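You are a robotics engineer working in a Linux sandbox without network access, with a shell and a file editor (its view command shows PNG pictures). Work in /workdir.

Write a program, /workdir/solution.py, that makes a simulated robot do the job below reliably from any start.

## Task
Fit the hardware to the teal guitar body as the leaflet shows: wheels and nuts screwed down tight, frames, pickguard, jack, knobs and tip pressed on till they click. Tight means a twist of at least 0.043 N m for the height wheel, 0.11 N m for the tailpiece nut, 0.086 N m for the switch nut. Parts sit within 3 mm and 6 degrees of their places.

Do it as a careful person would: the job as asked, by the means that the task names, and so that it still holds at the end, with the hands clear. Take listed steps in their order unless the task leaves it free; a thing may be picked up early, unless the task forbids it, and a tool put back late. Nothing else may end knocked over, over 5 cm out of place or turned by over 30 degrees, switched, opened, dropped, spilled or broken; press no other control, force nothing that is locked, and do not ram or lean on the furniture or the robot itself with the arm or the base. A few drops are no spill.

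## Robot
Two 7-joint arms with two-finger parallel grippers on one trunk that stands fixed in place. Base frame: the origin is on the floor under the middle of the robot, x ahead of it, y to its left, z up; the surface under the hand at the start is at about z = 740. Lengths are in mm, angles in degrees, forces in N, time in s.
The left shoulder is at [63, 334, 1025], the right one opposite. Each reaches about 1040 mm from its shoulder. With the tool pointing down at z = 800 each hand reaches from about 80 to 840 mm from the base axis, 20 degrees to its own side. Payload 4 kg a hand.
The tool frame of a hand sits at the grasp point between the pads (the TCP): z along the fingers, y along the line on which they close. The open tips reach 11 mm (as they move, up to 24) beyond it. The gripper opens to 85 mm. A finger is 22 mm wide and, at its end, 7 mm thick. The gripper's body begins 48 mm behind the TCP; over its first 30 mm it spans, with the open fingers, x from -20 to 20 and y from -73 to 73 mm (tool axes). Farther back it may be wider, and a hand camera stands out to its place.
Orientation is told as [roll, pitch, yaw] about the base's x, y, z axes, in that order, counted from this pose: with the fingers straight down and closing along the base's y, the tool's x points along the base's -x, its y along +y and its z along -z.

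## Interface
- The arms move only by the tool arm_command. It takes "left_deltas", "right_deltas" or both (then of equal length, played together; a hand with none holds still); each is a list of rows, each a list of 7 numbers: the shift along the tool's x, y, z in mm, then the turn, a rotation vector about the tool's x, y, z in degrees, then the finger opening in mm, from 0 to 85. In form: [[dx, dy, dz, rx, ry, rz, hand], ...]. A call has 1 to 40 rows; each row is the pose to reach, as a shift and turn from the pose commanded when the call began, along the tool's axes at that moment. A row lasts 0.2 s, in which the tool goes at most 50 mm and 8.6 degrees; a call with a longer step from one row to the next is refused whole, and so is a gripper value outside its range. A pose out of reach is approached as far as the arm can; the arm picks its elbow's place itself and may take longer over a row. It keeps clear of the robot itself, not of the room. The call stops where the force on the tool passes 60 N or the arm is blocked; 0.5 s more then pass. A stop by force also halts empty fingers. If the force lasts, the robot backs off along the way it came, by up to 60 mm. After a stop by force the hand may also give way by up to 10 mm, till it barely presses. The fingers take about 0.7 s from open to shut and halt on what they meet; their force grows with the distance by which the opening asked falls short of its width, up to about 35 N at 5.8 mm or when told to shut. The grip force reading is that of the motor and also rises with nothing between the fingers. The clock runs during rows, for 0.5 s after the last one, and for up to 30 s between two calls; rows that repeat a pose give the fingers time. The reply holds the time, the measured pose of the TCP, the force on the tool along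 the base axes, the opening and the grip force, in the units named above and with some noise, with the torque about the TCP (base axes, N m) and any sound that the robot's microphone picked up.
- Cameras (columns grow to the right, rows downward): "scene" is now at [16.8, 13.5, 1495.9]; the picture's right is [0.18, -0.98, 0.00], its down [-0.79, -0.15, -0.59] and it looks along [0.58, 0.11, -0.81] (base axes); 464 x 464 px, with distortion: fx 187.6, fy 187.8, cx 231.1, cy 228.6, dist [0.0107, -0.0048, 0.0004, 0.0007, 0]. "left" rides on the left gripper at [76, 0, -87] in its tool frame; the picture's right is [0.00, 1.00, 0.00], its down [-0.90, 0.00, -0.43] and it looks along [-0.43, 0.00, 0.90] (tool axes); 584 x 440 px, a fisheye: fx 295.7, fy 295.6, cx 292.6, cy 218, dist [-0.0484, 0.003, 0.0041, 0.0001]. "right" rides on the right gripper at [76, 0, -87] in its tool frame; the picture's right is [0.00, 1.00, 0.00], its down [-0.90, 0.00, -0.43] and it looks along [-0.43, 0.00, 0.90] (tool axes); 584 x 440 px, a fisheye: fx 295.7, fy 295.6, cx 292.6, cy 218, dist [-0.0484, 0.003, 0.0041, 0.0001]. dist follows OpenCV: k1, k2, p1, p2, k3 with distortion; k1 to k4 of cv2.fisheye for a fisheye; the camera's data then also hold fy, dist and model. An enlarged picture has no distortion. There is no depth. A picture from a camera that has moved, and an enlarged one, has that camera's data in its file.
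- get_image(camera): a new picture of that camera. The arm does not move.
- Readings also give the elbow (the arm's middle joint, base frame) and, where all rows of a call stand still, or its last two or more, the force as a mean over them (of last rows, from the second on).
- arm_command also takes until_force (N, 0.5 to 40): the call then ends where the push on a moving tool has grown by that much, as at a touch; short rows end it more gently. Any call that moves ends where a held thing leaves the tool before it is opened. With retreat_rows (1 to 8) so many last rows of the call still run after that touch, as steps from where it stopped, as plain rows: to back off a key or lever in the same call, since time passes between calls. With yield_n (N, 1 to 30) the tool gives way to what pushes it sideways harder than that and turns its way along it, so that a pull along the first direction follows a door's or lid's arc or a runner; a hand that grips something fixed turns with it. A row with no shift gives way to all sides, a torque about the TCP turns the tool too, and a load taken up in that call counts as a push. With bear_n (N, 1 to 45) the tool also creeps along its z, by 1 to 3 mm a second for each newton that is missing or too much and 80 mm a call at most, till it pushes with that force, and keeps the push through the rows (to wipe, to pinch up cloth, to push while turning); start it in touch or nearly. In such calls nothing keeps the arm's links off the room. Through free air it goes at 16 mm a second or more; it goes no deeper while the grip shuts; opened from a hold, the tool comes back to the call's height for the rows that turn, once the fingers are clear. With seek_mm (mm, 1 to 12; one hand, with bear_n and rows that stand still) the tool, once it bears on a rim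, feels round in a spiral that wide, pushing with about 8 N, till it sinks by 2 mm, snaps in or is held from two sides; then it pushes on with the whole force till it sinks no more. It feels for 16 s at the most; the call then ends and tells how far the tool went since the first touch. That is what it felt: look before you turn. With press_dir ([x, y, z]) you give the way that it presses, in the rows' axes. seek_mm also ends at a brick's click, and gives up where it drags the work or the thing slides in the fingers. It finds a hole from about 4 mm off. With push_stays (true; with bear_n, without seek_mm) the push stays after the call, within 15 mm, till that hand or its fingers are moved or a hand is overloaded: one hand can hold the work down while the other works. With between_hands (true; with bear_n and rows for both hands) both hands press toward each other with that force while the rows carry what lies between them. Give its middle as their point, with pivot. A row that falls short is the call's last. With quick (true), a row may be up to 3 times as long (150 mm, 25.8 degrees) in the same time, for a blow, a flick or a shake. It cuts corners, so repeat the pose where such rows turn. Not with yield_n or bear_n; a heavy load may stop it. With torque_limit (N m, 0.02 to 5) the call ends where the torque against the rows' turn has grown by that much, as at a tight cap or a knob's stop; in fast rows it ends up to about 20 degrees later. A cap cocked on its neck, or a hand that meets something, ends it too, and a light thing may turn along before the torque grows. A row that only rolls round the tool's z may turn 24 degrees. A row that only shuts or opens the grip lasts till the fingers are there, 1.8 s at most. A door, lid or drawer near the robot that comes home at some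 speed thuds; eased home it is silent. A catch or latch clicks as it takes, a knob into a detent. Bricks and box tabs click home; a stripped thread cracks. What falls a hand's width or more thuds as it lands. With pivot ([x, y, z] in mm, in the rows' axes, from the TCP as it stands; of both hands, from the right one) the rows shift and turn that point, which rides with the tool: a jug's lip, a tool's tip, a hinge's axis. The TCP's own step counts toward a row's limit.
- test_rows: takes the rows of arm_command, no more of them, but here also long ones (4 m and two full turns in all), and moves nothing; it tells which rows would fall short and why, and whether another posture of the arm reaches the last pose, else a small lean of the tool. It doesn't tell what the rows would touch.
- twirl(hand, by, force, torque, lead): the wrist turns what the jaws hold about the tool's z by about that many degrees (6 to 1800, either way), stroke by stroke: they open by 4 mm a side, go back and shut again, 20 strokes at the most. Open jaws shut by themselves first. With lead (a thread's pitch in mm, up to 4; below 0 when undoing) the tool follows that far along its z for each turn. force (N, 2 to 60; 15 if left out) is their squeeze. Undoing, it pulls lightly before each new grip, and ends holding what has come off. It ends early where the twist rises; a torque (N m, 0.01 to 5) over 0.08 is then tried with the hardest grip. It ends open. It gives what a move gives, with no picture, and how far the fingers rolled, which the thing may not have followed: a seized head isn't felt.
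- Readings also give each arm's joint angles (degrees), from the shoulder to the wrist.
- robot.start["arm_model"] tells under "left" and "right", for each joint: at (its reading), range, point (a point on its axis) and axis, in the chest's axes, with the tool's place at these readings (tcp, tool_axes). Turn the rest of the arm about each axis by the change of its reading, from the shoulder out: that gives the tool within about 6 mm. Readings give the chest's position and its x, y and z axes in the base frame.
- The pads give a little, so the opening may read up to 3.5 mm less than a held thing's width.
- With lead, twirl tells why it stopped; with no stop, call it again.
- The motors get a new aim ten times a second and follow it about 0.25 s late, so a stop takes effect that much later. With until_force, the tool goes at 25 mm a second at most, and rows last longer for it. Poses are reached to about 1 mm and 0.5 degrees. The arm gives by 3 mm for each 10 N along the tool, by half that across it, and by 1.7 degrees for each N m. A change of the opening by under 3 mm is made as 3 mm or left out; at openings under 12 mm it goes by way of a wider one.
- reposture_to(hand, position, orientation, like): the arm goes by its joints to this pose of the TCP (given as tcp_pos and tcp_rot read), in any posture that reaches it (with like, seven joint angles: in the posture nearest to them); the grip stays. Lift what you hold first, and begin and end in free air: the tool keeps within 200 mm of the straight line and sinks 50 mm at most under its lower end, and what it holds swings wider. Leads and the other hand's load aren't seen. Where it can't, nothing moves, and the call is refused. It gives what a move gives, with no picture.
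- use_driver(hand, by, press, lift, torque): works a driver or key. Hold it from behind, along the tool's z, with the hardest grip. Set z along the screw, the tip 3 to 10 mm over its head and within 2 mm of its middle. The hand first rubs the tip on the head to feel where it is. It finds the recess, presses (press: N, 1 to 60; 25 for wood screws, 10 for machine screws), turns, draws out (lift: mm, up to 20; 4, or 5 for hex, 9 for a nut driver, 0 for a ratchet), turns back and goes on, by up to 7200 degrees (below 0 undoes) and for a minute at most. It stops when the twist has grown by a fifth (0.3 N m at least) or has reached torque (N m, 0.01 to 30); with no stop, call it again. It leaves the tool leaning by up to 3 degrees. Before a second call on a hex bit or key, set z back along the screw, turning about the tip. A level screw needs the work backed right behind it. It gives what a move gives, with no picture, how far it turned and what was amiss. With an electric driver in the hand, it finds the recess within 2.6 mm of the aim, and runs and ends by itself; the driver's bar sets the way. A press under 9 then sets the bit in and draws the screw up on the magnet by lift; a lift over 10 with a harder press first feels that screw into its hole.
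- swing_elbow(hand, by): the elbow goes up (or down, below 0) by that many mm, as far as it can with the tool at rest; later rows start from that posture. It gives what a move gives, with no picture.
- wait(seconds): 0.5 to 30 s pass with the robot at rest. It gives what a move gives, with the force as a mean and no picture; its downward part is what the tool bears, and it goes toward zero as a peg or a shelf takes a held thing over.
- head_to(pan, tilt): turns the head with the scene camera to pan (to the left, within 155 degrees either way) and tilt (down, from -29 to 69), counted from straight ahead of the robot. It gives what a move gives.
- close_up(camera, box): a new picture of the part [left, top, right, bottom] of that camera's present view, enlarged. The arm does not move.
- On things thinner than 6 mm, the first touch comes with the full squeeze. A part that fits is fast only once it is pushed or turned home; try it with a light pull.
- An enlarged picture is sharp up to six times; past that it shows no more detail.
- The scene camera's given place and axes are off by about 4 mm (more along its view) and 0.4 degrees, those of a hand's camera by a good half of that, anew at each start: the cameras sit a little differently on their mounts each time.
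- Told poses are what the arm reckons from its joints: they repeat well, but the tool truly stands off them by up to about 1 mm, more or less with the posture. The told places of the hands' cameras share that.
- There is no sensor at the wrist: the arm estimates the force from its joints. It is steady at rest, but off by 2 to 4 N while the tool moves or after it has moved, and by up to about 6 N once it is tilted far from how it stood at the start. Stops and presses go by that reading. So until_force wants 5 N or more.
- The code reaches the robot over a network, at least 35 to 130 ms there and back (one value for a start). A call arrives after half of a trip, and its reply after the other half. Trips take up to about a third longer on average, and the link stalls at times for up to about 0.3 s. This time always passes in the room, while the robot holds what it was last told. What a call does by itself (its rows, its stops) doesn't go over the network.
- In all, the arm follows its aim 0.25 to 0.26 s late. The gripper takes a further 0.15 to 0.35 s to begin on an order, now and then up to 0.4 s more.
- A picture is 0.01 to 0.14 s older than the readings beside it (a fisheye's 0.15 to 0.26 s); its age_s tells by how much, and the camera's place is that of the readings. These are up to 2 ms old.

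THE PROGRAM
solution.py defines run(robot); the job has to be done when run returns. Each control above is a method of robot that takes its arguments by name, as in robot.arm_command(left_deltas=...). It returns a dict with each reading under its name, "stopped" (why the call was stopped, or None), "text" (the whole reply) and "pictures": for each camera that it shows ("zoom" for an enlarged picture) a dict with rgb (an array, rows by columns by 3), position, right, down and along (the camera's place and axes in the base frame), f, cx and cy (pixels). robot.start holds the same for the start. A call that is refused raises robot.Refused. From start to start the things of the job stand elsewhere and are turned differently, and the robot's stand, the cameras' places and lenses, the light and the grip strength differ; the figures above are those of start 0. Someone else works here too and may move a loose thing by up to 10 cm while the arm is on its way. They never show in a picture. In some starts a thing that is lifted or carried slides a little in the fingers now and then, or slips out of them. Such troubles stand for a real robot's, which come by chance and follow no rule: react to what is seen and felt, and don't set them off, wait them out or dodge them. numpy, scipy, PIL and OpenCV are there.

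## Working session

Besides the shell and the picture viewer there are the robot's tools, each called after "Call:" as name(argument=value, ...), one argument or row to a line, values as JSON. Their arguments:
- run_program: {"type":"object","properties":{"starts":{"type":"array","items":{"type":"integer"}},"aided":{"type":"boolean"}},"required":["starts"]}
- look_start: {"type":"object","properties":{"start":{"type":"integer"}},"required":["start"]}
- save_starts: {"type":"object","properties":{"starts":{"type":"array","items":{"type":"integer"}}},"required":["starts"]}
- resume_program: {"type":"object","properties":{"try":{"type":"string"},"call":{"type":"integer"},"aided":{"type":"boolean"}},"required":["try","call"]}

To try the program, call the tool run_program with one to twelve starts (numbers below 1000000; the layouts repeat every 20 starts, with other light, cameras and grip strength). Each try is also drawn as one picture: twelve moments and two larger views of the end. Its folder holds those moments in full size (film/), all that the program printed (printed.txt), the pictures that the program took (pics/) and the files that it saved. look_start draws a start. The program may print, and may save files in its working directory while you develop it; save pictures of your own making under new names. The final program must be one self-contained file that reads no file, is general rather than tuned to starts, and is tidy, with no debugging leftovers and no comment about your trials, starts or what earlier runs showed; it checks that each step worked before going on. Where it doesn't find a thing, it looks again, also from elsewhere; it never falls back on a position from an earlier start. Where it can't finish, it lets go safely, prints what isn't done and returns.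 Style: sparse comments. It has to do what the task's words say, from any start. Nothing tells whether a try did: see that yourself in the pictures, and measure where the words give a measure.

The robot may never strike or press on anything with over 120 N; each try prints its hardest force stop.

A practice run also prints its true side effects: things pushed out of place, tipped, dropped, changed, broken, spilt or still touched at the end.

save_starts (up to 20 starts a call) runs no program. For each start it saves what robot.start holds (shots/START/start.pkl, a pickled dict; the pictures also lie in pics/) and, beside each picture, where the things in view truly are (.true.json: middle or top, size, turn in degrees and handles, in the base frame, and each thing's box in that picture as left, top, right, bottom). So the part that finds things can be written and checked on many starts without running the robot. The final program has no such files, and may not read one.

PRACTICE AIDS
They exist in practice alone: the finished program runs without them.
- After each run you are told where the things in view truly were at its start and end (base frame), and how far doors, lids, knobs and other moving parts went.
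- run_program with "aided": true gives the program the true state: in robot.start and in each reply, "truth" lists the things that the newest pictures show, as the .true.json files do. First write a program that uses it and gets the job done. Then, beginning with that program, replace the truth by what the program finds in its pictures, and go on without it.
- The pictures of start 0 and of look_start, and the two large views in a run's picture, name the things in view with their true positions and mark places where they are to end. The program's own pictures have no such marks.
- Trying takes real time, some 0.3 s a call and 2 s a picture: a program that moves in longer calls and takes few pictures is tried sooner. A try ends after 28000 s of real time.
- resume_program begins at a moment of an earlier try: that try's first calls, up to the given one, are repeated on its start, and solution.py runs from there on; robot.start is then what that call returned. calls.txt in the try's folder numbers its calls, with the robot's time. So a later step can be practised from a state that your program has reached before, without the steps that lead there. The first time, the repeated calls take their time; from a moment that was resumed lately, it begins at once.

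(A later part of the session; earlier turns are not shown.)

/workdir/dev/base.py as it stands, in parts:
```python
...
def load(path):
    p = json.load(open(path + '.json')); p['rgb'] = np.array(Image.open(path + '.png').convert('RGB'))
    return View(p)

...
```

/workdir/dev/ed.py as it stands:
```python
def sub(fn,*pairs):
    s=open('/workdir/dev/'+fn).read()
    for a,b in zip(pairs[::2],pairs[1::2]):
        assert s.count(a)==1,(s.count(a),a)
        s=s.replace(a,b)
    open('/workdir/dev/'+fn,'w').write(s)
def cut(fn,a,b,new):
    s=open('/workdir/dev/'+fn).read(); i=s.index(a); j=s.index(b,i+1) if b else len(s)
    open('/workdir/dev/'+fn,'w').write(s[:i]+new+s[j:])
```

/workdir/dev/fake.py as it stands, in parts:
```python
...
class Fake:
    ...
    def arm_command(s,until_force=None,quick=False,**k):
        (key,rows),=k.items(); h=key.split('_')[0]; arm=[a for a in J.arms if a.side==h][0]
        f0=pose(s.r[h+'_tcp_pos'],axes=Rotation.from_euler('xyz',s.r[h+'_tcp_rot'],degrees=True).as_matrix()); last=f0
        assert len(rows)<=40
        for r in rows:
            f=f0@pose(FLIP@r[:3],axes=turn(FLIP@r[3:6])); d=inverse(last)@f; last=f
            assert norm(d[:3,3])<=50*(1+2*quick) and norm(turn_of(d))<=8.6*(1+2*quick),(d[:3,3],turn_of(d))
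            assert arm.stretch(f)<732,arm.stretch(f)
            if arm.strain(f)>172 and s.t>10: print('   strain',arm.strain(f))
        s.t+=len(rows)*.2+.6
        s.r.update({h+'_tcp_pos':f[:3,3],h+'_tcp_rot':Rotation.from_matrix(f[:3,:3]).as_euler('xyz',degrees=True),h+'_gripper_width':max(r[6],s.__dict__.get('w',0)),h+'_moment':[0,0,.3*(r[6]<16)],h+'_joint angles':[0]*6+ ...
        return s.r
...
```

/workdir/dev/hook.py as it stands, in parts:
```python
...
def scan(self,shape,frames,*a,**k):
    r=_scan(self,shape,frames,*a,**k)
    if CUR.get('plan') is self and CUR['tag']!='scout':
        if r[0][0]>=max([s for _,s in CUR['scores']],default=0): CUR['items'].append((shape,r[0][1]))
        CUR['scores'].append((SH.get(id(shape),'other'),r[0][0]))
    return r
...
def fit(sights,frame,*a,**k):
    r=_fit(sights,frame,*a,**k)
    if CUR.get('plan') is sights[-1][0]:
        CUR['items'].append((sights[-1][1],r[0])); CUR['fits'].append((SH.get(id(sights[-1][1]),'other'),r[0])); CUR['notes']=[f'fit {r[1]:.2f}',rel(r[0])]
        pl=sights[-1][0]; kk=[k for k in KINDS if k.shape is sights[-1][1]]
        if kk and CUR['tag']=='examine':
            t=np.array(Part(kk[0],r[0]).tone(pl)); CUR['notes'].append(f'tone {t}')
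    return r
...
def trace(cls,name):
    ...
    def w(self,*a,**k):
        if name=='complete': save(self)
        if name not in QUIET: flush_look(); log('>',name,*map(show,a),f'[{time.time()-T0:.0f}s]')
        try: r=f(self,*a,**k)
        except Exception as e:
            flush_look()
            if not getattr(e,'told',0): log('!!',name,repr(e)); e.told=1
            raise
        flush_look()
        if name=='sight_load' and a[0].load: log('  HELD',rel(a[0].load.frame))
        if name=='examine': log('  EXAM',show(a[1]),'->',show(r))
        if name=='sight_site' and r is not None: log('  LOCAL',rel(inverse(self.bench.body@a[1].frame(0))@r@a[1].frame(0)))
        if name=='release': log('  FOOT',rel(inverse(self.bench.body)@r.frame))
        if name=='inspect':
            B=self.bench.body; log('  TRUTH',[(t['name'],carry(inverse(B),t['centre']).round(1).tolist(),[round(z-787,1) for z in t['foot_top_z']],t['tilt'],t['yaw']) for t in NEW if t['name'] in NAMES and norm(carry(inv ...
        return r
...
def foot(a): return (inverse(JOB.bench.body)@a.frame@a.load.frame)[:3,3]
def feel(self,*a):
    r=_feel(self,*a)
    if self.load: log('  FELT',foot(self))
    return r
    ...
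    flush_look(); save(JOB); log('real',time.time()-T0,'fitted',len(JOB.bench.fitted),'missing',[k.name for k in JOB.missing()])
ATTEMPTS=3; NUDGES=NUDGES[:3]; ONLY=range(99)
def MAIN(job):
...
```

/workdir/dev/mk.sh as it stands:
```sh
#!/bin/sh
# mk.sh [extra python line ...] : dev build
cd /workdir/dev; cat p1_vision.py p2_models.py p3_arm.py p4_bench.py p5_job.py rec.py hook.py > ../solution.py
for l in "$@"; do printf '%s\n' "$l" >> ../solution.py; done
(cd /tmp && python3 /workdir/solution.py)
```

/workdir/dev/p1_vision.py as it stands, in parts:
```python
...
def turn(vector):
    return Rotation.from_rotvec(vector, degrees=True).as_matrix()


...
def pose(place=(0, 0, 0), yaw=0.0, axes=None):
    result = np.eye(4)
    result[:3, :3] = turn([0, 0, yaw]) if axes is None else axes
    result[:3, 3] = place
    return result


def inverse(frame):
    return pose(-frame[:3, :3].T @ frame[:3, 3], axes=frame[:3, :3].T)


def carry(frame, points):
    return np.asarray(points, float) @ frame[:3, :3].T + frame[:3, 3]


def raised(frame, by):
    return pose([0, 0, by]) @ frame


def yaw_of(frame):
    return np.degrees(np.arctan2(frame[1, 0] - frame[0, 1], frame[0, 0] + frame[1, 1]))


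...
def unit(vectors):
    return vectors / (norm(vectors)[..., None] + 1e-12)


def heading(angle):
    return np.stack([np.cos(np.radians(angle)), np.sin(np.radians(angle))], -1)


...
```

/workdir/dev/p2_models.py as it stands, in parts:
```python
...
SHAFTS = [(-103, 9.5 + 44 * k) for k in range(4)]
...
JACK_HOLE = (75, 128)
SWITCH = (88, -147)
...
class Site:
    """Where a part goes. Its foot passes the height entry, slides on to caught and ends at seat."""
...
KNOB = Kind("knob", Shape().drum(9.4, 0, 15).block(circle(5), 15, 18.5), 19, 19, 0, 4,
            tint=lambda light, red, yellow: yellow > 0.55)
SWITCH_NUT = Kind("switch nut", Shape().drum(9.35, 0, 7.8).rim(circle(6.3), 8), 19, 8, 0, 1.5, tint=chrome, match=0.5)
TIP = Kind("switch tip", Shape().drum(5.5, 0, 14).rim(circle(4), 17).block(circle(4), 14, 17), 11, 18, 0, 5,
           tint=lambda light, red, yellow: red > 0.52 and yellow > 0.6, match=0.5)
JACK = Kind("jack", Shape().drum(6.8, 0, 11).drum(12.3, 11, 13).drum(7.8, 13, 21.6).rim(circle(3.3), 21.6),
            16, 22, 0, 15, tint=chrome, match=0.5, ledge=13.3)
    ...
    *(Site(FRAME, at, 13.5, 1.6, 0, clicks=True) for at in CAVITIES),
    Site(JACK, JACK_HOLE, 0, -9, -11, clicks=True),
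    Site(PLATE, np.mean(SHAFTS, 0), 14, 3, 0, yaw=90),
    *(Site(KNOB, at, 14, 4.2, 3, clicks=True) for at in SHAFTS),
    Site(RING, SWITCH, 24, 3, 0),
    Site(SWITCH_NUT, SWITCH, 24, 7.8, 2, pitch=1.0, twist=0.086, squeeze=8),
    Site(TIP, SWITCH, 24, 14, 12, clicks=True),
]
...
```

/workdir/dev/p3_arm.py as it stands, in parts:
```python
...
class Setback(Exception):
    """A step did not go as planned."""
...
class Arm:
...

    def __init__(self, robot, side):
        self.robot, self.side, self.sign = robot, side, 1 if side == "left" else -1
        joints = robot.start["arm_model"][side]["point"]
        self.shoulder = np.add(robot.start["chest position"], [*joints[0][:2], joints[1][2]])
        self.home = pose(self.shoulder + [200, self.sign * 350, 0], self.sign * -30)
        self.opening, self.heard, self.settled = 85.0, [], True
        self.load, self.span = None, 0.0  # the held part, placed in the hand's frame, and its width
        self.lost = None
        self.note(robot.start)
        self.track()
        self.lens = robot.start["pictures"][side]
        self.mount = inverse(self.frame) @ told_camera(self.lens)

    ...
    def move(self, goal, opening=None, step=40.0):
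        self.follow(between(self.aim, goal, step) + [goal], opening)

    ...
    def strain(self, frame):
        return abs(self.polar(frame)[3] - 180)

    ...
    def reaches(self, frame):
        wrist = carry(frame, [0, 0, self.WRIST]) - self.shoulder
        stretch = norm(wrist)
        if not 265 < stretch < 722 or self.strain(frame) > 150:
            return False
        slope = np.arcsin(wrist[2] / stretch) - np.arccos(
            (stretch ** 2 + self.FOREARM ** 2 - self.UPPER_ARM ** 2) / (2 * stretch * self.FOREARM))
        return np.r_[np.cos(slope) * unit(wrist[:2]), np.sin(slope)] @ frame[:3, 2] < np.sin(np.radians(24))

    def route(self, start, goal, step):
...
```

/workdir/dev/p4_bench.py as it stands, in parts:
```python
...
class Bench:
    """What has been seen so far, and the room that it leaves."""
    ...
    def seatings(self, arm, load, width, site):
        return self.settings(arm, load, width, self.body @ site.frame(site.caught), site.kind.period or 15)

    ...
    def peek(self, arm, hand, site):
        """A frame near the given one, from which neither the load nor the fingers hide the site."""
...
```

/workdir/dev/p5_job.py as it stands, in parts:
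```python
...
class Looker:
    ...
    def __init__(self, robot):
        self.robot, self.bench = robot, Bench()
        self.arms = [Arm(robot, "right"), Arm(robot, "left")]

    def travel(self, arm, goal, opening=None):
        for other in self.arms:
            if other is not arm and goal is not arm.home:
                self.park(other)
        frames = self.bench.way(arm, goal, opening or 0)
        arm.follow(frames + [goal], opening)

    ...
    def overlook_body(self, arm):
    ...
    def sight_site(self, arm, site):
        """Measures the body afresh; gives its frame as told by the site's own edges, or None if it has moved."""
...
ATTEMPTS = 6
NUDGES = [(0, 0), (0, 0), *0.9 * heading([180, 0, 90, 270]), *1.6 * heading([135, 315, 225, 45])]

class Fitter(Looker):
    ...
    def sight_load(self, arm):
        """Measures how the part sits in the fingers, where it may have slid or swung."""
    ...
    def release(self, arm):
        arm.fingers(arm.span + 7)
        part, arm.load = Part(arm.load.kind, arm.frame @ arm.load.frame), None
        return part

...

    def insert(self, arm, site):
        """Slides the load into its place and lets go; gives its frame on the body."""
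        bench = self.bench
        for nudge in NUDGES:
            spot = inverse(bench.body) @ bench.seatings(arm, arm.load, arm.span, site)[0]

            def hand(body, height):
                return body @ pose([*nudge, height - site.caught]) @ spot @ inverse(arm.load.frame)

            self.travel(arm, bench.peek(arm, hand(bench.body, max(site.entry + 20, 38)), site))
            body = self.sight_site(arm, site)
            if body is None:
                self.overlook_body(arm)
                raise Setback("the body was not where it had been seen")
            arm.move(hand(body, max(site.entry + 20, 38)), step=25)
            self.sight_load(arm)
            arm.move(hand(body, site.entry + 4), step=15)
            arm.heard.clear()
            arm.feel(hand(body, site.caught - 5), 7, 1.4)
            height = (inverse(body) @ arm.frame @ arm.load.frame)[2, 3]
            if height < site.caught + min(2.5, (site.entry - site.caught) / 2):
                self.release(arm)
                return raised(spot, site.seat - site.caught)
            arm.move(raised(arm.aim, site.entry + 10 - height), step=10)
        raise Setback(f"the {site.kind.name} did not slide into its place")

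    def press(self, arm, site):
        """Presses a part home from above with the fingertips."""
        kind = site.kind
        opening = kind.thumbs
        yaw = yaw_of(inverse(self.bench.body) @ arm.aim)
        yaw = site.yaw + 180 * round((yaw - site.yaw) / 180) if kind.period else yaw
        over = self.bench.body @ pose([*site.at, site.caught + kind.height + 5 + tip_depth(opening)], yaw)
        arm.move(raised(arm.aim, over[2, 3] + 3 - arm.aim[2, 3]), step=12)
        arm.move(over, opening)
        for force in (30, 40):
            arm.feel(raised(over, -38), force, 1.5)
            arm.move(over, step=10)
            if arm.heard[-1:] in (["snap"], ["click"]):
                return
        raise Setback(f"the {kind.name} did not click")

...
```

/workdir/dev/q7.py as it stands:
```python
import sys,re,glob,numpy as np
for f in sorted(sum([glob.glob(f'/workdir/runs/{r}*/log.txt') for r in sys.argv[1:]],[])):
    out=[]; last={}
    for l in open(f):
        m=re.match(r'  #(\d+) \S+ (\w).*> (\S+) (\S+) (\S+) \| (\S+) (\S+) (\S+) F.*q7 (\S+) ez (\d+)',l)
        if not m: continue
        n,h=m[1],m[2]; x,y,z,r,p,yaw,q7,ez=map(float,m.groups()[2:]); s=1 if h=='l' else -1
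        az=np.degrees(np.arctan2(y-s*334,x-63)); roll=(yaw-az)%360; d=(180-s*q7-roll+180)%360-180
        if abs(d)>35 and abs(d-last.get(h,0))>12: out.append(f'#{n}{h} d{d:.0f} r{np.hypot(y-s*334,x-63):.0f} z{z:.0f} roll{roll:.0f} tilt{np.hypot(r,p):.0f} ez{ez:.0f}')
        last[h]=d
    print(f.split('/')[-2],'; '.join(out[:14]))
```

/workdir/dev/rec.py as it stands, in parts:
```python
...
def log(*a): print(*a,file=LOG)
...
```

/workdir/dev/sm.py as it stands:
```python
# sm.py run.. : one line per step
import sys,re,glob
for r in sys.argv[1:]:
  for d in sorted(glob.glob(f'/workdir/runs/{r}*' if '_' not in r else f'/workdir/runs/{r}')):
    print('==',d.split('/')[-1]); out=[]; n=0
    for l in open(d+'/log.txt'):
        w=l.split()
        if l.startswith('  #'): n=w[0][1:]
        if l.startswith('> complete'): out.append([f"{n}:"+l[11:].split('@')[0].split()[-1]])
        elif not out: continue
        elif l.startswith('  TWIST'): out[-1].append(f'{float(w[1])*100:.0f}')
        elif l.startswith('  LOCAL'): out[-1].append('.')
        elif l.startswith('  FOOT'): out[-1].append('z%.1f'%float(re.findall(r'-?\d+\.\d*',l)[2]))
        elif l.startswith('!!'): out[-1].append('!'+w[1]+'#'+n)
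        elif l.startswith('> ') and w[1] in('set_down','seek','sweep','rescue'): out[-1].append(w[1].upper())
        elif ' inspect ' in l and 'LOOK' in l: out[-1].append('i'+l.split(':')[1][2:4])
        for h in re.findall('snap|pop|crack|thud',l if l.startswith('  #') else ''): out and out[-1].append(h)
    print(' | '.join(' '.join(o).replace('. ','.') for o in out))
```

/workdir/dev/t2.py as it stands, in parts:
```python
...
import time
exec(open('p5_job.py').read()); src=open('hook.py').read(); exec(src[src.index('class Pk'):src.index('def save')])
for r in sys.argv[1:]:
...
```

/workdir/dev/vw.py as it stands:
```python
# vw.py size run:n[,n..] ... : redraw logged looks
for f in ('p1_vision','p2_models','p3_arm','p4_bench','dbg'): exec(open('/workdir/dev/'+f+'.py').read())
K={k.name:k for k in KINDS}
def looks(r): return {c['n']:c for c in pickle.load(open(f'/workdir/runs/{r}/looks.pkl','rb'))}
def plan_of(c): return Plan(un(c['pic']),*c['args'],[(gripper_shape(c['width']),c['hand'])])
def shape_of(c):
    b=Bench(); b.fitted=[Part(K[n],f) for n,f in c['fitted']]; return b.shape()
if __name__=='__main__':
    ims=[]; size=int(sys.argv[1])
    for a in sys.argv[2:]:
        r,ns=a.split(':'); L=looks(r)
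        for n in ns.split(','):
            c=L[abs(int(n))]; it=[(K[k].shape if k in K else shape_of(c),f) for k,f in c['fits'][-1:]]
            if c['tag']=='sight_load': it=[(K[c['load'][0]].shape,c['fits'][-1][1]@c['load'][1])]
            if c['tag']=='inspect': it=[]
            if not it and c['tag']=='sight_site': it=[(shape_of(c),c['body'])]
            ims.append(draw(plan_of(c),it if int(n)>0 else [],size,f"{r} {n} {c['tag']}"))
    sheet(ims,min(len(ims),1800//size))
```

View /workdir/pics/t.png

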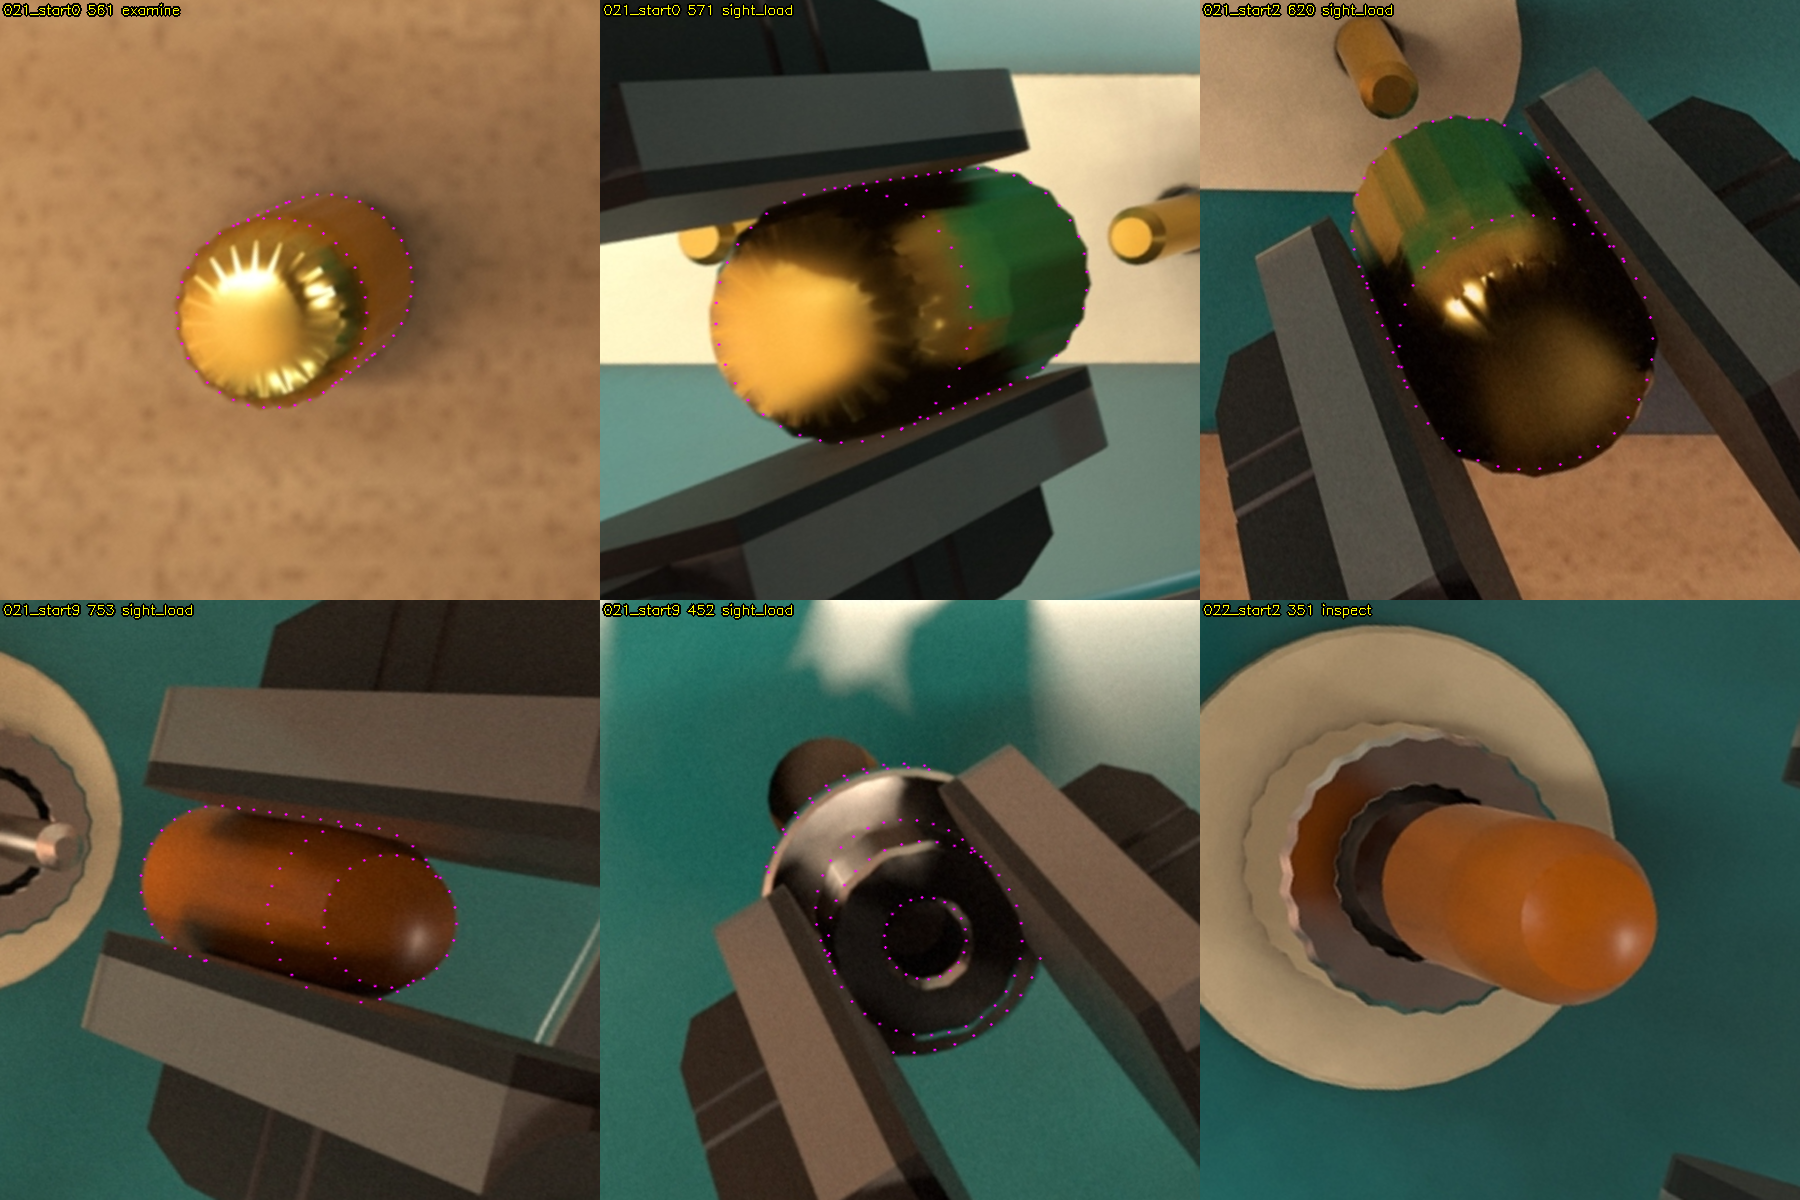

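```bash
cd /workdir/dev
cat > /tmp/t.py <<'EOF'
import sys; sys.argv=['x']; __name__='m'
exec(open('/workdir/dev/vw.py').read())
c=looks('022_start2')[351]; p=plan_of(c); B=c['body']
f,s=fit([(p,SWITCH_NUT.shape)],B@pose([*SWITCH,2]),[2,2,0,0,0,0]); print(carry(inverse(B),f[:3,3]),s)
for z in np.arange(10,20,1.): print(z,round(p.scan(TIP.shape,[raised(f,z-2)],0.1,0.3)[0][0],2),end='; ')
EOF
python3 /tmp/t.py; python3 - <<'EOF'
from ed import *
sub('p2_models.py','Site(JACK, JACK_HOLE, 0, -9, -11','Site(JACK, JACK_HOLE, 0, -5, -11','Site(TIP, SWITCH, 24, 14, 12,','Site(TIP, SWITCH, 24, 19.6, 14,','Site(KNOB, at, 14,','Site(KNOB, at, 15,','np.mean(SHAFTS, 0), 14,','np.mean(SHAFTS, 0), 15,')
sub('p3_arm.py','''        return np.r_[np.cos(slope) * unit(wrist[:2]), np.sin(slope)] @ frame[:3, 2] < np.sin(np.radians(24))
''','''        along, across = (np.r_[np.cos(angle) * unit(wrist[:2]), np.sin(angle)] @ frame[:3, 2]
                         for angle in (slope, slope + np.pi / 2))
        return along < 0.4 and across > 0.36  # the wrist bends neither to its stop nor through straight
''','def __init__(self, robot, side):','def __init__(self, robot, side, heard):','85.0, [], True','85.0, heard, True')
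sub('p5_job.py','''        self.robot, self.bench = robot, Bench()
        self.arms = [Arm(robot, "right"), Arm(robot, "left")]''','''        self.robot, self.bench, self.heard = robot, Bench(), []
        self.arms = [Arm(robot, side, self.heard) for side in ("right", "left")]''','if arm.heard[-1:]','if self.heard[-1:]',
'NUDGES = [(0, 0), (0, 0), *0.9 * heading([180, 0, 90, 270]), *1.6 * heading([135, 315, 225, 45])]','''NUDGES = [(0, 0), (-0.5, 0), (0.5, 0), (-0.2, 0.5), (-0.2, -0.5), (-1, 0), (1, 0), (0.4, 0.6), (0.4, -0.6),
          (-0.8, 0.6), (-0.8, -0.6), (-1.6, 0), (1.6, 0), (0, 1.2), (0, -1.2)]''')
cut('p5_job.py','    def insert','    def press','''    def insert(self, arm, site):
        """Slides the load into its place and lets go; gives its frame on the body."""
        bench, hover = self.bench, max(site.entry + 20, 38)
        spot = inverse(bench.body) @ bench.seatings(arm, arm.load, arm.span, site)[0]

        def hand(body, height, nudge=(0, 0)):
            frame = body @ raised(spot, height - site.caught) @ inverse(arm.load.frame)
            return pose(turn([0, 0, yaw_of(frame)]) @ [*nudge, 0]) @ frame

        self.travel(arm, bench.peek(arm, hand(bench.body, hover), site))
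        body = self.sight_site(arm, site)
        if body is None:
            self.overlook_body(arm)
            raise Setback("the body was not where it had been seen")
        arm.move(hand(body, hover), step=25)
        self.sight_load(arm)
        self.heard.clear()
        for nudge in NUDGES:
            arm.move(hand(body, site.entry + 4, nudge), step=15)
            arm.feel(hand(body, site.caught - 5, nudge), 7, 1.4)
            height = (inverse(body) @ arm.frame @ arm.load.frame)[2, 3]
            if height < site.caught + min(2.5, (site.entry - site.caught) / 2):
                self.release(arm)
                return raised(spot, site.seat - site.caught)
            arm.move(raised(arm.aim, site.entry + 5 - height), step=10)
        raise Setback(f"the {site.kind.name} did not slide into its place")

''')
sub('hook.py',"ATTEMPTS=3; NUDGES=NUDGES[:3];","ATTEMPTS=4;","""    if self.load: log('  FELT',foot(self))""","""    if self.load and SITE:
        f=(inverse(SITE[0])@self.frame@self.load.frame)[:3,3]-[*SITE[1].at,0]; log('  FELT',SITE[1].kind.name.replace(' ','_'),self.side,*(turn([0,0,-yaw_of(inverse(SITE[0])@self.frame)])@f).round(2),round(f[2]-SITE[1].caught,1))""",
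"QUIET=(","SITE=[]\nQUIET=(","        if name=='release':","        if name=='sight_site' and r is not None: SITE[:]=r,a[1]\n        if name=='release': SITE.clear()\n        if name=='release':")
sub('sm.py',"l.startswith('  LOCAL')","l.startswith('  FELT')")
sub('fake.py',"print('   strain',arm.strain(f))","print('   strain',arm.strain(f),s.t)")
EOF
(python3 fake.py 0 1 2 3 4 5 6 7 8 9 > /tmp/a.txt 2>&1 & python3 fake.py 10 11 12 13 14 15 16 17 18 19 > /tmp/b.txt 2>&1; wait); cat /tmp/a.txt /tmp/b.txt | grep -v "cost [6-9] " | tr -s ' ' | tr '\n' ';' | cut -c1-4000
```

```text
[  88.16 -147.07    2.  ] 0.6709642411726294
10.0 0.43; 11.0 0.45; 12.0 0.45; 13.0 0.46; 14.0 0.63; 15.0 0.7; 16.0 0.7; 17.0 0.62; 18.0 0.4; 19.0 0.32;  strain 175.93581421940462 10.999999999999998; pickguard right dist 726 cost 10 tilt 3 w 55; jack right dist 535 cost 16 tilt 0 w 16;0 20 sim 850 cpu 11; pickup frame right dist 818 cost 30 tilt 24 w 46; jack right dist 596 cost 17 tilt 0 w 16;1 20 sim 859 cpu 11; tailpiece nut left dist 780 cost 15 tilt 15 w 18;2 20 sim 861 cpu 8; strain 176.73731637466835 10.999999999999998; strain 176.91367048760432 10.999999999999998;3 20 sim 909 cpu 8; strain 174.58213100535767 10.999999999999998; height wheel left dist 659 cost 19 tilt 18 w 17; bridge left dist 704 cost 91 tilt 9 w 15; pickup frame right dist 768 cost 12 tilt 12 w 46; jack right dist 693 cost 15 tilt 15 w 16;4 20 sim 873 cpu 9;5 20 sim 849 cpu 10; pickguard right dist 786 cost 43 tilt 17 w 55;6 20 sim 860 cpu 9; strain 172.166746003087 10.999999999999998; pickup frame right dist 791 cost 37 tilt 15 w 10; jack right dist 704 cost 15 tilt 15 w 16;7 20 sim 868 cpu 9; control plate left dist 719 cost 10 tilt 3 w 32;8 20 sim 854 cpu 9; jack right dist 454 cost 15 tilt 15 w 16;9 20 sim 845 cpu 8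;10 20 sim 854 cpu 11; strain 177.0424601951937 10.999999999999998; tailpiece nut left dist 751 cost 11 tilt 9 w 18; pickup frame right dist 775 cost 12 tilt 12 w 46; jack right dist 727 cost 22 tilt 6 w 16;11 20 sim 861 cpu 11; pickup frame right dist 731 cost 13 tilt 12 w 46; jack right dist 613 cost 15 tilt 15 w 16;12 20 sim 852 cpu 9; strain 175.1391092367973 10.999999999999998; strain 178.4747100176179 10.999999999999998; strain 172.08852927203313 10.999999999999998; height wheel left dist 786 cost 15 tilt 15 w 17;13 20 sim 875 cpu 8; tailpiece nut left dist 672 cost 18 tilt 15 w 18; pickup left dist 753 cost 15 tilt 9 w 68;14 20 sim 854 cpu 8; pickup frame right dist 781 cost 34 tilt 12 w 10;15 20 sim 882 cpu 9; tailpiece nut left dist 742 cost 16 tilt 12 w 18;16 20 sim 855 cpu 9; strain 173.11287004264727 10.999999999999998;17 20 sim 872 cpu 9; strain 179.01201842127102 10.999999999999998; pickup frame right dist 793 cost 15 tilt 15 w 46;18 20 sim 850 cpu 9; jack right dist 611 cost 16 tilt 0 w 16;19 20 sim 852 cpu 11;
```

```bash
cd /workdir/dev; sed -i 's/Site(TIP, SWITCH, 24, 19.6, 14,/Site(TIP, SWITCH, 24, 19.6, 15.5,/' p2_models.py; ./mk.sh
```

```text
(no output)
```

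Call:
run_program(
  starts=[3,4,6,8,11,13,14,21],
  aided=true,
)

```text
start 3: the program ran to its end; ended at 1557 s after 742 calls; force stops 0; side effects: none; picture: runs/023_start3/film.png
truly, at the start (base frame, mm): cream pickup middle [480.0, -395.0, 753.0], turned 135.0 degrees; black pickup middle [337.0, -293.0, 753.0], turned 63.0 degrees; guitar bridge middle [374.0, 490.0, 747.0], turned 69.0 degrees; tailpiece middle [419.0, 352.0, 748.0], turned 79.0 degrees; control plate middle [581.0, 397.0, 753.0], turned -93.0 degrees; switch ring middle [560.0, -381.0, 753.0], turned -78.0 degrees; pickup frame middle [461.0, -233.0, 744.0], turned -78.0 degrees; pickup frame middle [445.0, -315.0, 744.0], turned -96.0 degrees; height wheel middle [315.0, 572.0, 744.0], turned -128.0 degrees; tailpiece nut middle [514.0, 595.0, 747.0], turned -146.0 degrees; height wheel middle [258.0, 483.0, 744.0], turned -81.0 degrees; tailpiece nut middle [512.0, 341.0, 747.0], turned 155.0 degrees; gold dome knob middle [295.0, 333.0, 749.0], turned 122.0 degrees; gold dome knob middle [482.0, 539.0, 749.0], turned 152.0 degrees; gold dome knob middle [293.0, 619.0, 749.0], turned 76.0 degrees; gold dome knob middle [515.0, 424.0, 749.0], turned 103.0 degrees
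truly, at the end (base frame, mm): cream pickup middle [448.0, 32.0, 788.0], turned 90.0 degrees; black pickup middle [337.0, -293.0, 753.0], turned 63.0 degrees; guitar bridge middle [448.0, 82.0, 804.0], turned 90.0 degrees; tailpiece middle [449.0, 132.0, 798.0], turned 90.0 degrees; control plate middle [345.0, 158.0, 788.0], turned 90.0 degrees; switch ring middle [536.0, -64.0, 788.0], turned -27.0 degrees; pickup frame middle [448.0, 32.0, 791.0], turned -90.0 degrees; pickup frame middle [448.0, -54.0, 791.0], turned -90.0 degrees; height wheel middle [411.0, 82.0, 793.0], turned 156.0 degrees; tailpiece nut middle [489.0, 132.0, 803.0], turned 155.0 degrees; height wheel middle [485.0, 82.0, 793.0], turned -156.0 degrees; tailpiece nut middle [407.0, 132.0, 803.0], turned 108.0 degrees; gold dome knob middle [345.0, 224.0, 799.0], turned 121.0 degrees; gold dome knob middle [345.0, 136.0, 799.0], turned 86.0 degrees; gold dome knob middle [345.0, 180.0, 799.0], turned 1.0 degrees; gold dome knob middle [345.0, 92.0, 799.0], turned 57.0 degrees
SKIPPED pickup@(0.0, -136.0) the left arm fell short: out of reach
SKIPPED switch tip@(88.0, -147.0) the left arm fell short: out of reach

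start 4: the program ran to its end; ended at 1516 s after 764 calls; force stops 0; side effects: none; picture: runs/023_start4/film.png
truly, at the start (base frame, mm): cream pickup middle [534.0, -241.0, 753.0], turned -105.0 degrees; black pickup middle [352.0, -306.0, 753.0], turned -90.0 degrees; guitar bridge middle [756.0, 437.0, 747.0], turned -98.0 degrees; tailpiece middle [514.0, 571.0, 748.0], turned 143.0 degrees; control plate middle [616.0, 451.0, 753.0], turned -92.0 degrees; switch ring middle [667.0, -321.0, 753.0], turned -68.0 degrees; pickup frame middle [399.0, -214.0, 744.0], turned 123.0 degrees; pickup frame middle [821.0, -224.0, 744.0], turned -73.0 degrees; height wheel middle [717.0, 386.0, 744.0], turned -73.0 degrees; tailpiece nut middle [347.0, 629.0, 747.0], turned 163.0 degrees; height wheel middle [541.0, 425.0, 744.0], turned -157.0 degrees; tailpiece nut middle [519.0, 487.0, 747.0], turned 101.0 degrees; gold dome knob middle [396.0, 487.0, 749.0], turned 138.0 degrees; gold dome knob middle [422.0, 578.0, 749.0], turned -155.0 degrees; gold dome knob middle [459.0, 404.0, 749.0], turned 133.0 degrees; gold dome knob middle [367.0, 440.0, 749.0], turned 96.0 degrees
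truly, at the end (base frame, mm): cream pickup middle [499.0, 83.0, 788.0], turned -90.0 degrees; black pickup middle [498.0, -4.0, 788.0], turned -90.0 degrees; guitar bridge middle [499.0, 132.0, 804.0], turned -90.0 degrees; tailpiece middle [499.0, 182.0, 798.0], turned 90.0 degrees; control plate middle [396.0, 207.0, 788.0], turned -90.0 degrees; switch ring middle [587.0, -15.0, 788.0], turned -52.0 degrees; pickup frame middle [498.0, 82.0, 791.0], turned 90.0 degrees; pickup frame middle [498.0, -4.0, 791.0], turned -90.0 degrees; height wheel middle [535.0, 132.0, 793.0], turned -87.0 degrees; tailpiece nut middle [539.0, 182.0, 803.0], turned 73.0 degrees; height wheel middle [461.0, 132.0, 793.0], turned 158.0 degrees; tailpiece nut middle [457.0, 182.0, 803.0], turned 42.0 degrees; gold dome knob middle [409.0, 478.0, 749.0], turned 172.0 degrees; gold dome knob middle [427.0, 561.0, 749.0], turned -147.0 degrees; gold dome knob middle [395.0, 142.0, 799.0], turned 88.0 degrees; gold dome knob middle [395.0, 230.0, 799.0], turned 54.0 degrees
SKIPPED knob@(-103.0, 53.5) the knob was not where it had been seen
SKIPPED knob@(-103.0, 141.5) the knob was not where it had been seen

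start 6: the program ran to its end; ended at 1464 s after 718 calls; force stops 0; side effects: none; picture: runs/023_start6/film.png
truly, at the start (base frame, mm): cream pickup middle [460.0, -331.0, 753.0], turned -85.0 degrees; black pickup middle [467.0, -446.0, 753.0], turned -86.0 degrees; guitar bridge middle [653.0, 434.0, 747.0], turned -150.0 degrees; tailpiece middle [556.0, 354.0, 748.0], turned 63.0 degrees; control plate middle [723.0, 296.0, 753.0], turned -90.0 degrees; switch ring middle [708.0, -491.0, 753.0], turned -111.0 degrees; pickup frame middle [636.0, -341.0, 744.0], turned -32.0 degrees; pickup frame middle [612.0, -464.0, 744.0], turned -155.0 degrees; height wheel middle [534.0, 236.0, 744.0], turned -16.0 degrees; tailpiece nut middle [429.0, 513.0, 747.0], turned -76.0 degrees; height wheel middle [788.0, 230.0, 744.0], turned -175.0 degrees; tailpiece nut middle [418.0, 362.0, 747.0], turned 172.0 degrees; gold dome knob middle [646.0, 258.0, 749.0], turned 43.0 degrees; gold dome knob middle [526.0, 438.0, 749.0], turned -3.0 degrees; gold dome knob middle [464.0, 292.0, 749.0], turned -54.0 degrees; gold dome knob middle [424.0, 408.0, 749.0], turned 15.0 degrees
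truly, at the end (base frame, mm): cream pickup middle [598.0, -67.0, 788.0], turned -90.0 degrees; black pickup middle [598.0, -154.0, 788.0], turned -90.0 degrees; guitar bridge middle [597.0, -18.0, 804.0], turned -89.0 degrees; tailpiece middle [598.0, 32.0, 798.0], turned 90.0 degrees; control plate middle [495.0, 58.0, 788.0], turned 90.0 degrees; switch ring middle [686.0, -165.0, 788.0], turned -43.0 degrees; pickup frame middle [598.0, -154.0, 791.0], turned -90.0 degrees; pickup frame middle [598.0, -68.0, 791.0], turned -90.0 degrees; height wheel middle [561.0, -18.0, 793.0], turned -45.0 degrees; tailpiece nut middle [639.0, 32.0, 803.0], turned -151.0 degrees; height wheel middle [635.0, -18.0, 793.0], turned 154.0 degrees; tailpiece nut middle [557.0, 32.0, 803.0], turned 130.0 degrees; gold dome knob middle [495.0, 36.0, 799.0], turned 25.0 degrees; gold dome knob middle [495.0, 124.0, 799.0], turned -33.0 degrees; gold dome knob middle [495.0, 80.0, 799.0], turned -30.0 degrees; switch nut middle [686.0, -165.0, 793.0], turned -84.0 degrees

start 8: the program ran to its end; ended at 1752 s after 879 calls; force stops 0; side effects: none; picture: runs/023_start8/film.png
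truly, at the start (base frame, mm): cream pickup middle [465.0, -269.0, 753.0], turned -175.0 degrees; black pickup middle [399.0, -387.0, 753.0], turned -114.0 degrees; guitar bridge middle [686.0, 513.0, 747.0], turned -126.0 degrees; tailpiece middle [506.0, 328.0, 748.0], turned 0.0 degrees; control plate middle [778.0, 293.0, 753.0], turned -94.0 degrees; switch ring middle [742.0, -410.0, 753.0], turned -65.0 degrees; pickup frame middle [553.0, -289.0, 744.0], turned -92.0 degrees; pickup frame middle [516.0, -387.0, 744.0], turned -87.0 degrees; height wheel middle [580.0, 360.0, 744.0], turned -113.0 degrees; tailpiece nut middle [498.0, 500.0, 747.0], turned -36.0 degrees; height wheel middle [409.0, 576.0, 744.0], turned -171.0 degrees; tailpiece nut middle [429.0, 400.0, 747.0], turned -179.0 degrees; gold dome knob middle [480.0, 428.0, 749.0], turned -90.0 degrees; gold dome knob middle [445.0, 315.0, 749.0], turned 175.0 degrees; gold dome knob middle [597.0, 405.0, 749.0], turned -109.0 degrees; gold dome knob middle [374.0, 283.0, 749.0], turned -149.0 degrees
truly, at the end (base frame, mm): cream pickup middle [549.0, -18.0, 788.0], turned -90.0 degrees; black pickup middle [549.0, -104.0, 788.0], turned -90.0 degrees; guitar bridge middle [548.0, 32.0, 804.0], turned -89.0 degrees; tailpiece middle [548.0, 82.0, 798.0], turned 90.0 degrees; control plate middle [445.0, 108.0, 788.0], turned 90.0 degrees; switch ring middle [637.0, -115.0, 788.0], turned -28.0 degrees; pickup frame middle [548.0, -18.0, 791.0], turned -90.0 degrees; pickup frame middle [548.0, -104.0, 791.0], turned -90.0 degrees; height wheel middle [511.0, 32.0, 793.0], turned -159.0 degrees; tailpiece nut middle [589.0, 82.0, 803.0], turned -96.0 degrees; height wheel middle [585.0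, 32.0, 793.0], turned 114.0 degrees; tailpiece nut middle [507.0, 82.0, 803.0], turned 124.0 degrees; gold dome knob middle [445.0, 86.0, 799.0], turned -133.0 degrees; gold dome knob middle [445.0, 42.0, 799.0], turned 137.0 degrees; gold dome knob middle [445.0, 130.0, 799.0], turned -139.0 degrees; gold dome knob middle [375.0, 273.0, 749.0], turned -125.0 degrees
SKIPPED jack@(75.0, 128.0) the jack was not found
SKIPPED knob@(-103.0, 141.5) the knob was not where it had been seen

start 11: the program ran to its end; ended at 1427 s after 695 calls; force stops 0; side effects: none; picture: runs/023_start11/film.png
truly, at the start (base frame, mm): cream pickup middle [519.0, -201.0, 753.0], turned 170.0 degrees; black pickup middle [429.0, -209.0, 753.0], turned 35.0 degrees; guitar bridge middle [505.0, 492.0, 747.0], turned -159.0 degrees; tailpiece middle [513.0, 610.0, 748.0], turned -44.0 degrees; control plate middle [733.0, 474.0, 753.0], turned -89.0 degrees; switch ring middle [710.0, -326.0, 753.0], turned -100.0 degrees; pickup frame middle [830.0, -245.0, 744.0], turned 102.0 degrees; pickup frame middle [615.0, -309.0, 744.0], turned -113.0 degrees; height wheel middle [595.0, 494.0, 744.0], turned -168.0 degrees; tailpiece nut middle [811.0, 322.0, 747.0], turned -148.0 degrees; height wheel middle [645.0, 420.0, 744.0], turned -154.0 degrees; tailpiece nut middle [617.0, 364.0, 747.0], turned 160.0 degrees; gold dome knob middle [785.0, 438.0, 749.0], turned 42.0 degrees; gold dome knob middle [557.0, 439.0, 749.0], turned -106.0 degrees; gold dome knob middle [405.0, 582.0, 749.0], turned 10.0 degrees; gold dome knob middle [635.0, 619.0, 749.0], turned -30.0 degrees
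truly, at the end (base frame, mm): cream pickup middle [598.0, 83.0, 788.0], turned -89.0 degrees; black pickup middle [598.0, -4.0, 788.0], turned 90.0 degrees; guitar bridge middle [598.0, 133.0, 804.0], turned 90.0 degrees; tailpiece middle [599.0, 182.0, 798.0], turned -91.0 degrees; control plate middle [495.0, 207.0, 788.0], turned -90.0 degrees; switch ring middle [686.0, -15.0, 788.0], turned -72.0 degrees; pickup frame middle [598.0, -4.0, 791.0], turned 90.0 degrees; pickup frame middle [598.0, 82.0, 791.0], turned -90.0 degrees; height wheel middle [635.0, 132.0, 793.0], turned 147.0 degrees; tailpiece nut middle [639.0, 182.0, 803.0], turned -163.0 degrees; height wheel middle [561.0, 132.0, 793.0], turned 176.0 degrees; tailpiece nut middle [557.0, 182.0, 803.0], turned 103.0 degrees; gold dome knob middle [495.0, 274.0, 799.0], turned 27.0 degrees; gold dome knob middle [495.0, 142.0, 799.0], turned -151.0 degrees; gold dome knob middle [495.0, 186.0, 799.0], turned -49.0 degrees; gold dome knob middle [495.0, 230.0, 799.0], turned -75.0 degrees
SKIPPED switch tip@(88.0, -147.0) the switch tip did not click

start 13: the program ran to its end; ended at 1700 s after 905 calls; force stops 0; side effects: none; picture: runs/023_start13/film.png
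truly, at the start (base frame, mm): cream pickup middle [399.0, -397.0, 753.0], turned -82.0 degrees; black pickup middle [379.0, -266.0, 753.0], turned -172.0 degrees; guitar bridge middle [544.0, 562.0, 747.0], turned -160.0 degrees; tailpiece middle [547.0, 367.0, 748.0], turned -146.0 degrees; control plate middle [659.0, 457.0, 753.0], turned -77.0 degrees; switch ring middle [654.0, -373.0, 753.0], turned -117.0 degrees; pickup frame middle [593.0, -225.0, 744.0], turned -96.0 degrees; pickup frame middle [475.0, -300.0, 744.0], turned 102.0 degrees; height wheel middle [727.0, 359.0, 744.0], turned 72.0 degrees; tailpiece nut middle [395.0, 619.0, 747.0], turned -79.0 degrees; height wheel middle [837.0, 446.0, 744.0], turned 173.0 degrees; tailpiece nut middle [478.0, 339.0, 747.0], turned -20.0 degrees; gold dome knob middle [493.0, 582.0, 749.0], turned -42.0 degrees; gold dome knob middle [536.0, 468.0, 749.0], turned -156.0 degrees; gold dome knob middle [363.0, 187.0, 749.0], turned 11.0 degrees; gold dome knob middle [415.0, 509.0, 749.0], turned 53.0 degrees
truly, at the end (base frame, mm): cream pickup middle [548.0, 33.0, 788.0], turned -90.0 degrees; black pickup middle [548.0, -54.0, 788.0], turned -90.0 degrees; guitar bridge middle [548.0, 82.0, 804.0], turned 90.0 degrees; tailpiece middle [548.0, 132.0, 798.0], turned -90.0 degrees; control plate middle [445.0, 157.0, 788.0], turned 90.0 degrees; switch ring middle [636.0, -64.0, 788.0], turned -89.0 degrees; pickup frame middle [548.0, 32.0, 791.0], turned -90.0 degrees; pickup frame middle [548.0, -54.0, 791.0], turned 90.0 degrees; tailpiece nut middle [589.0, 132.0, 803.0], turned -156.0 degrees; tailpiece nut middle [507.0, 132.0, 803.0], turned -66.0 degrees; gold dome knob middle [445.0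, 180.0, 799.0], turned -89.0 degrees; gold dome knob middle [445.0, 92.0, 799.0], turned 152.0 degrees; gold dome knob middle [445.0, 224.0, 799.0], turned 26.0 degrees; gold dome knob middle [445.0, 136.0, 799.0], turned 8.0 degrees; switch nut middle [636.0, -65.0, 793.0], turned -144.0 degrees; switch tip middle [636.0, -65.0, 810.0], turned -108.0 degrees
SKIPPED jack@(75.0, 128.0) the jack is not seen in its place

start 14: the program ran to its end; ended at 1394 s after 705 calls; force stops 0; side effects: none; picture: runs/023_start14/film.png
truly, at the start (base frame, mm): cream pickup middle [375.0, -354.0, 753.0], turned -83.0 degrees; black pickup middle [373.0, -428.0, 753.0], turned 171.0 degrees; guitar bridge middle [370.0, 338.0, 747.0], turned -124.0 degrees; tailpiece middle [507.0, 405.0, 748.0], turned -88.0 degrees; control plate middle [640.0, 310.0, 753.0], turned -79.0 degrees; switch ring middle [596.0, -484.0, 753.0], turned -81.0 degrees; pickup frame middle [475.0, -338.0, 744.0], turned -80.0 degrees; pickup frame middle [509.0, -437.0, 744.0], turned -78.0 degrees; height wheel middle [368.0, 247.0, 744.0], turned 37.0 degrees; tailpiece nut middle [725.0, 235.0, 747.0], turned -86.0 degrees; height wheel middle [465.0, 236.0, 744.0], turned 156.0 degrees; tailpiece nut middle [378.0, 410.0, 747.0], turned 74.0 degrees; gold dome knob middle [464.0, 454.0, 749.0], turned 108.0 degrees; gold dome knob middle [314.0, 59.0, 749.0], turned -84.0 degrees; gold dome knob middle [418.0, 446.0, 749.0], turned -69.0 degrees; gold dome knob middle [568.0, 353.0, 749.0], turned -171.0 degrees
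truly, at the end (base frame, mm): cream pickup middle [498.0, -68.0, 788.0], turned -90.0 degrees; black pickup middle [499.0, -155.0, 788.0], turned -90.0 degrees; guitar bridge middle [499.0, -18.0, 804.0], turned -90.0 degrees; tailpiece middle [499.0, 32.0, 798.0], turned -90.0 degrees; control plate middle [395.0, 57.0, 788.0], turned 90.0 degrees; switch ring middle [586.0, -165.0, 788.0], turned -34.0 degrees; pickup frame middle [498.0, -68.0, 791.0], turned -90.0 degrees; pickup frame middle [498.0, -154.0, 791.0], turned -90.0 degrees; height wheel middle [535.0, -18.0, 793.0], turned 7.0 degrees; tailpiece nut middle [457.0, 32.0, 803.0], turned -129.0 degrees; height wheel middle [461.0, -18.0, 793.0], turned 127.0 degrees; tailpiece nut middle [539.0, 32.0, 803.0], turned 14.0 degrees; gold dome knob middle [395.0, 123.0, 799.0], turned 64.0 degrees; gold dome knob middle [395.0, -9.0, 799.0], turned -87.0 degrees; gold dome knob middle [395.0, 79.0, 799.0], turned -132.0 degrees; gold dome knob middle [395.0, 35.0, 799.0], turned 139.0 degrees

start 21: the program ran to its end; ended at 1527 s after 719 calls; force stops 0; side effects: none; picture: runs/023_start21/film.png
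truly, at the start (base frame, mm): cream pickup middle [383.0, -162.0, 753.0], turned 17.0 degrees; black pickup middle [422.0, -289.0, 753.0], turned 85.0 degrees; guitar bridge middle [397.0, 530.0, 747.0], turned 119.0 degrees; tailpiece middle [569.0, 462.0, 748.0], turned -4.0 degrees; control plate middle [641.0, 501.0, 753.0], turned -105.0 degrees; switch ring middle [765.0, -245.0, 753.0], turned -127.0 degrees; pickup frame middle [858.0, -148.0, 744.0], turned -109.0 degrees; pickup frame middle [553.0, -182.0, 744.0], turned -117.0 degrees; height wheel middle [384.0, 383.0, 744.0], turned -93.0 degrees; tailpiece nut middle [449.0, 612.0, 747.0], turned 21.0 degrees; height wheel middle [525.0, 458.0, 744.0], turned 136.0 degrees; tailpiece nut middle [446.0, 417.0, 747.0], turned -5.0 degrees; gold dome knob middle [352.0, 143.0, 749.0], turned 48.0 degrees; gold dome knob middle [738.0, 539.0, 749.0], turned -1.0 degrees; gold dome knob middle [508.0, 373.0, 749.0], turned -39.0 degrees; gold dome knob middle [496.0, 530.0, 749.0], turned -70.0 degrees
truly, at the end (base frame, mm): cream pickup middle [548.0, 82.0, 788.0], turned 90.0 degrees; black pickup middle [549.0, -4.0, 788.0], turned 90.0 degrees; guitar bridge middle [548.0, 132.0, 804.0], turned 90.0 degrees; tailpiece middle [548.0, 182.0, 798.0], turned -90.0 degrees; control plate middle [445.0, 207.0, 788.0], turned 90.0 degrees; switch ring middle [636.0, -15.0, 788.0], turned -98.0 degrees; pickup frame middle [548.0, -4.0, 791.0], turned 91.0 degrees; pickup frame middle [548.0, 82.0, 791.0], turned -90.0 degrees; height wheel middle [585.0, 132.0, 793.0], turned -123.0 degrees; tailpiece nut middle [589.0, 182.0, 803.0], turned -40.0 degrees; height wheel middle [511.0, 132.0, 793.0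], turned 91.0 degrees; tailpiece nut middle [507.0, 182.0, 803.0], turned -49.0 degrees; gold dome knob middle [445.0, 230.0, 799.0], turned 63.0 degrees; gold dome knob middle [445.0, 274.0, 799.0], turned -32.0 degrees; gold dome knob middle [445.0, 142.0, 799.0], turned -73.0 degrees; gold dome knob middle [445.0, 186.0, 799.0], turned -107.0 degrees
SKIPPED jack@(75.0, 128.0) the jack did not click
```

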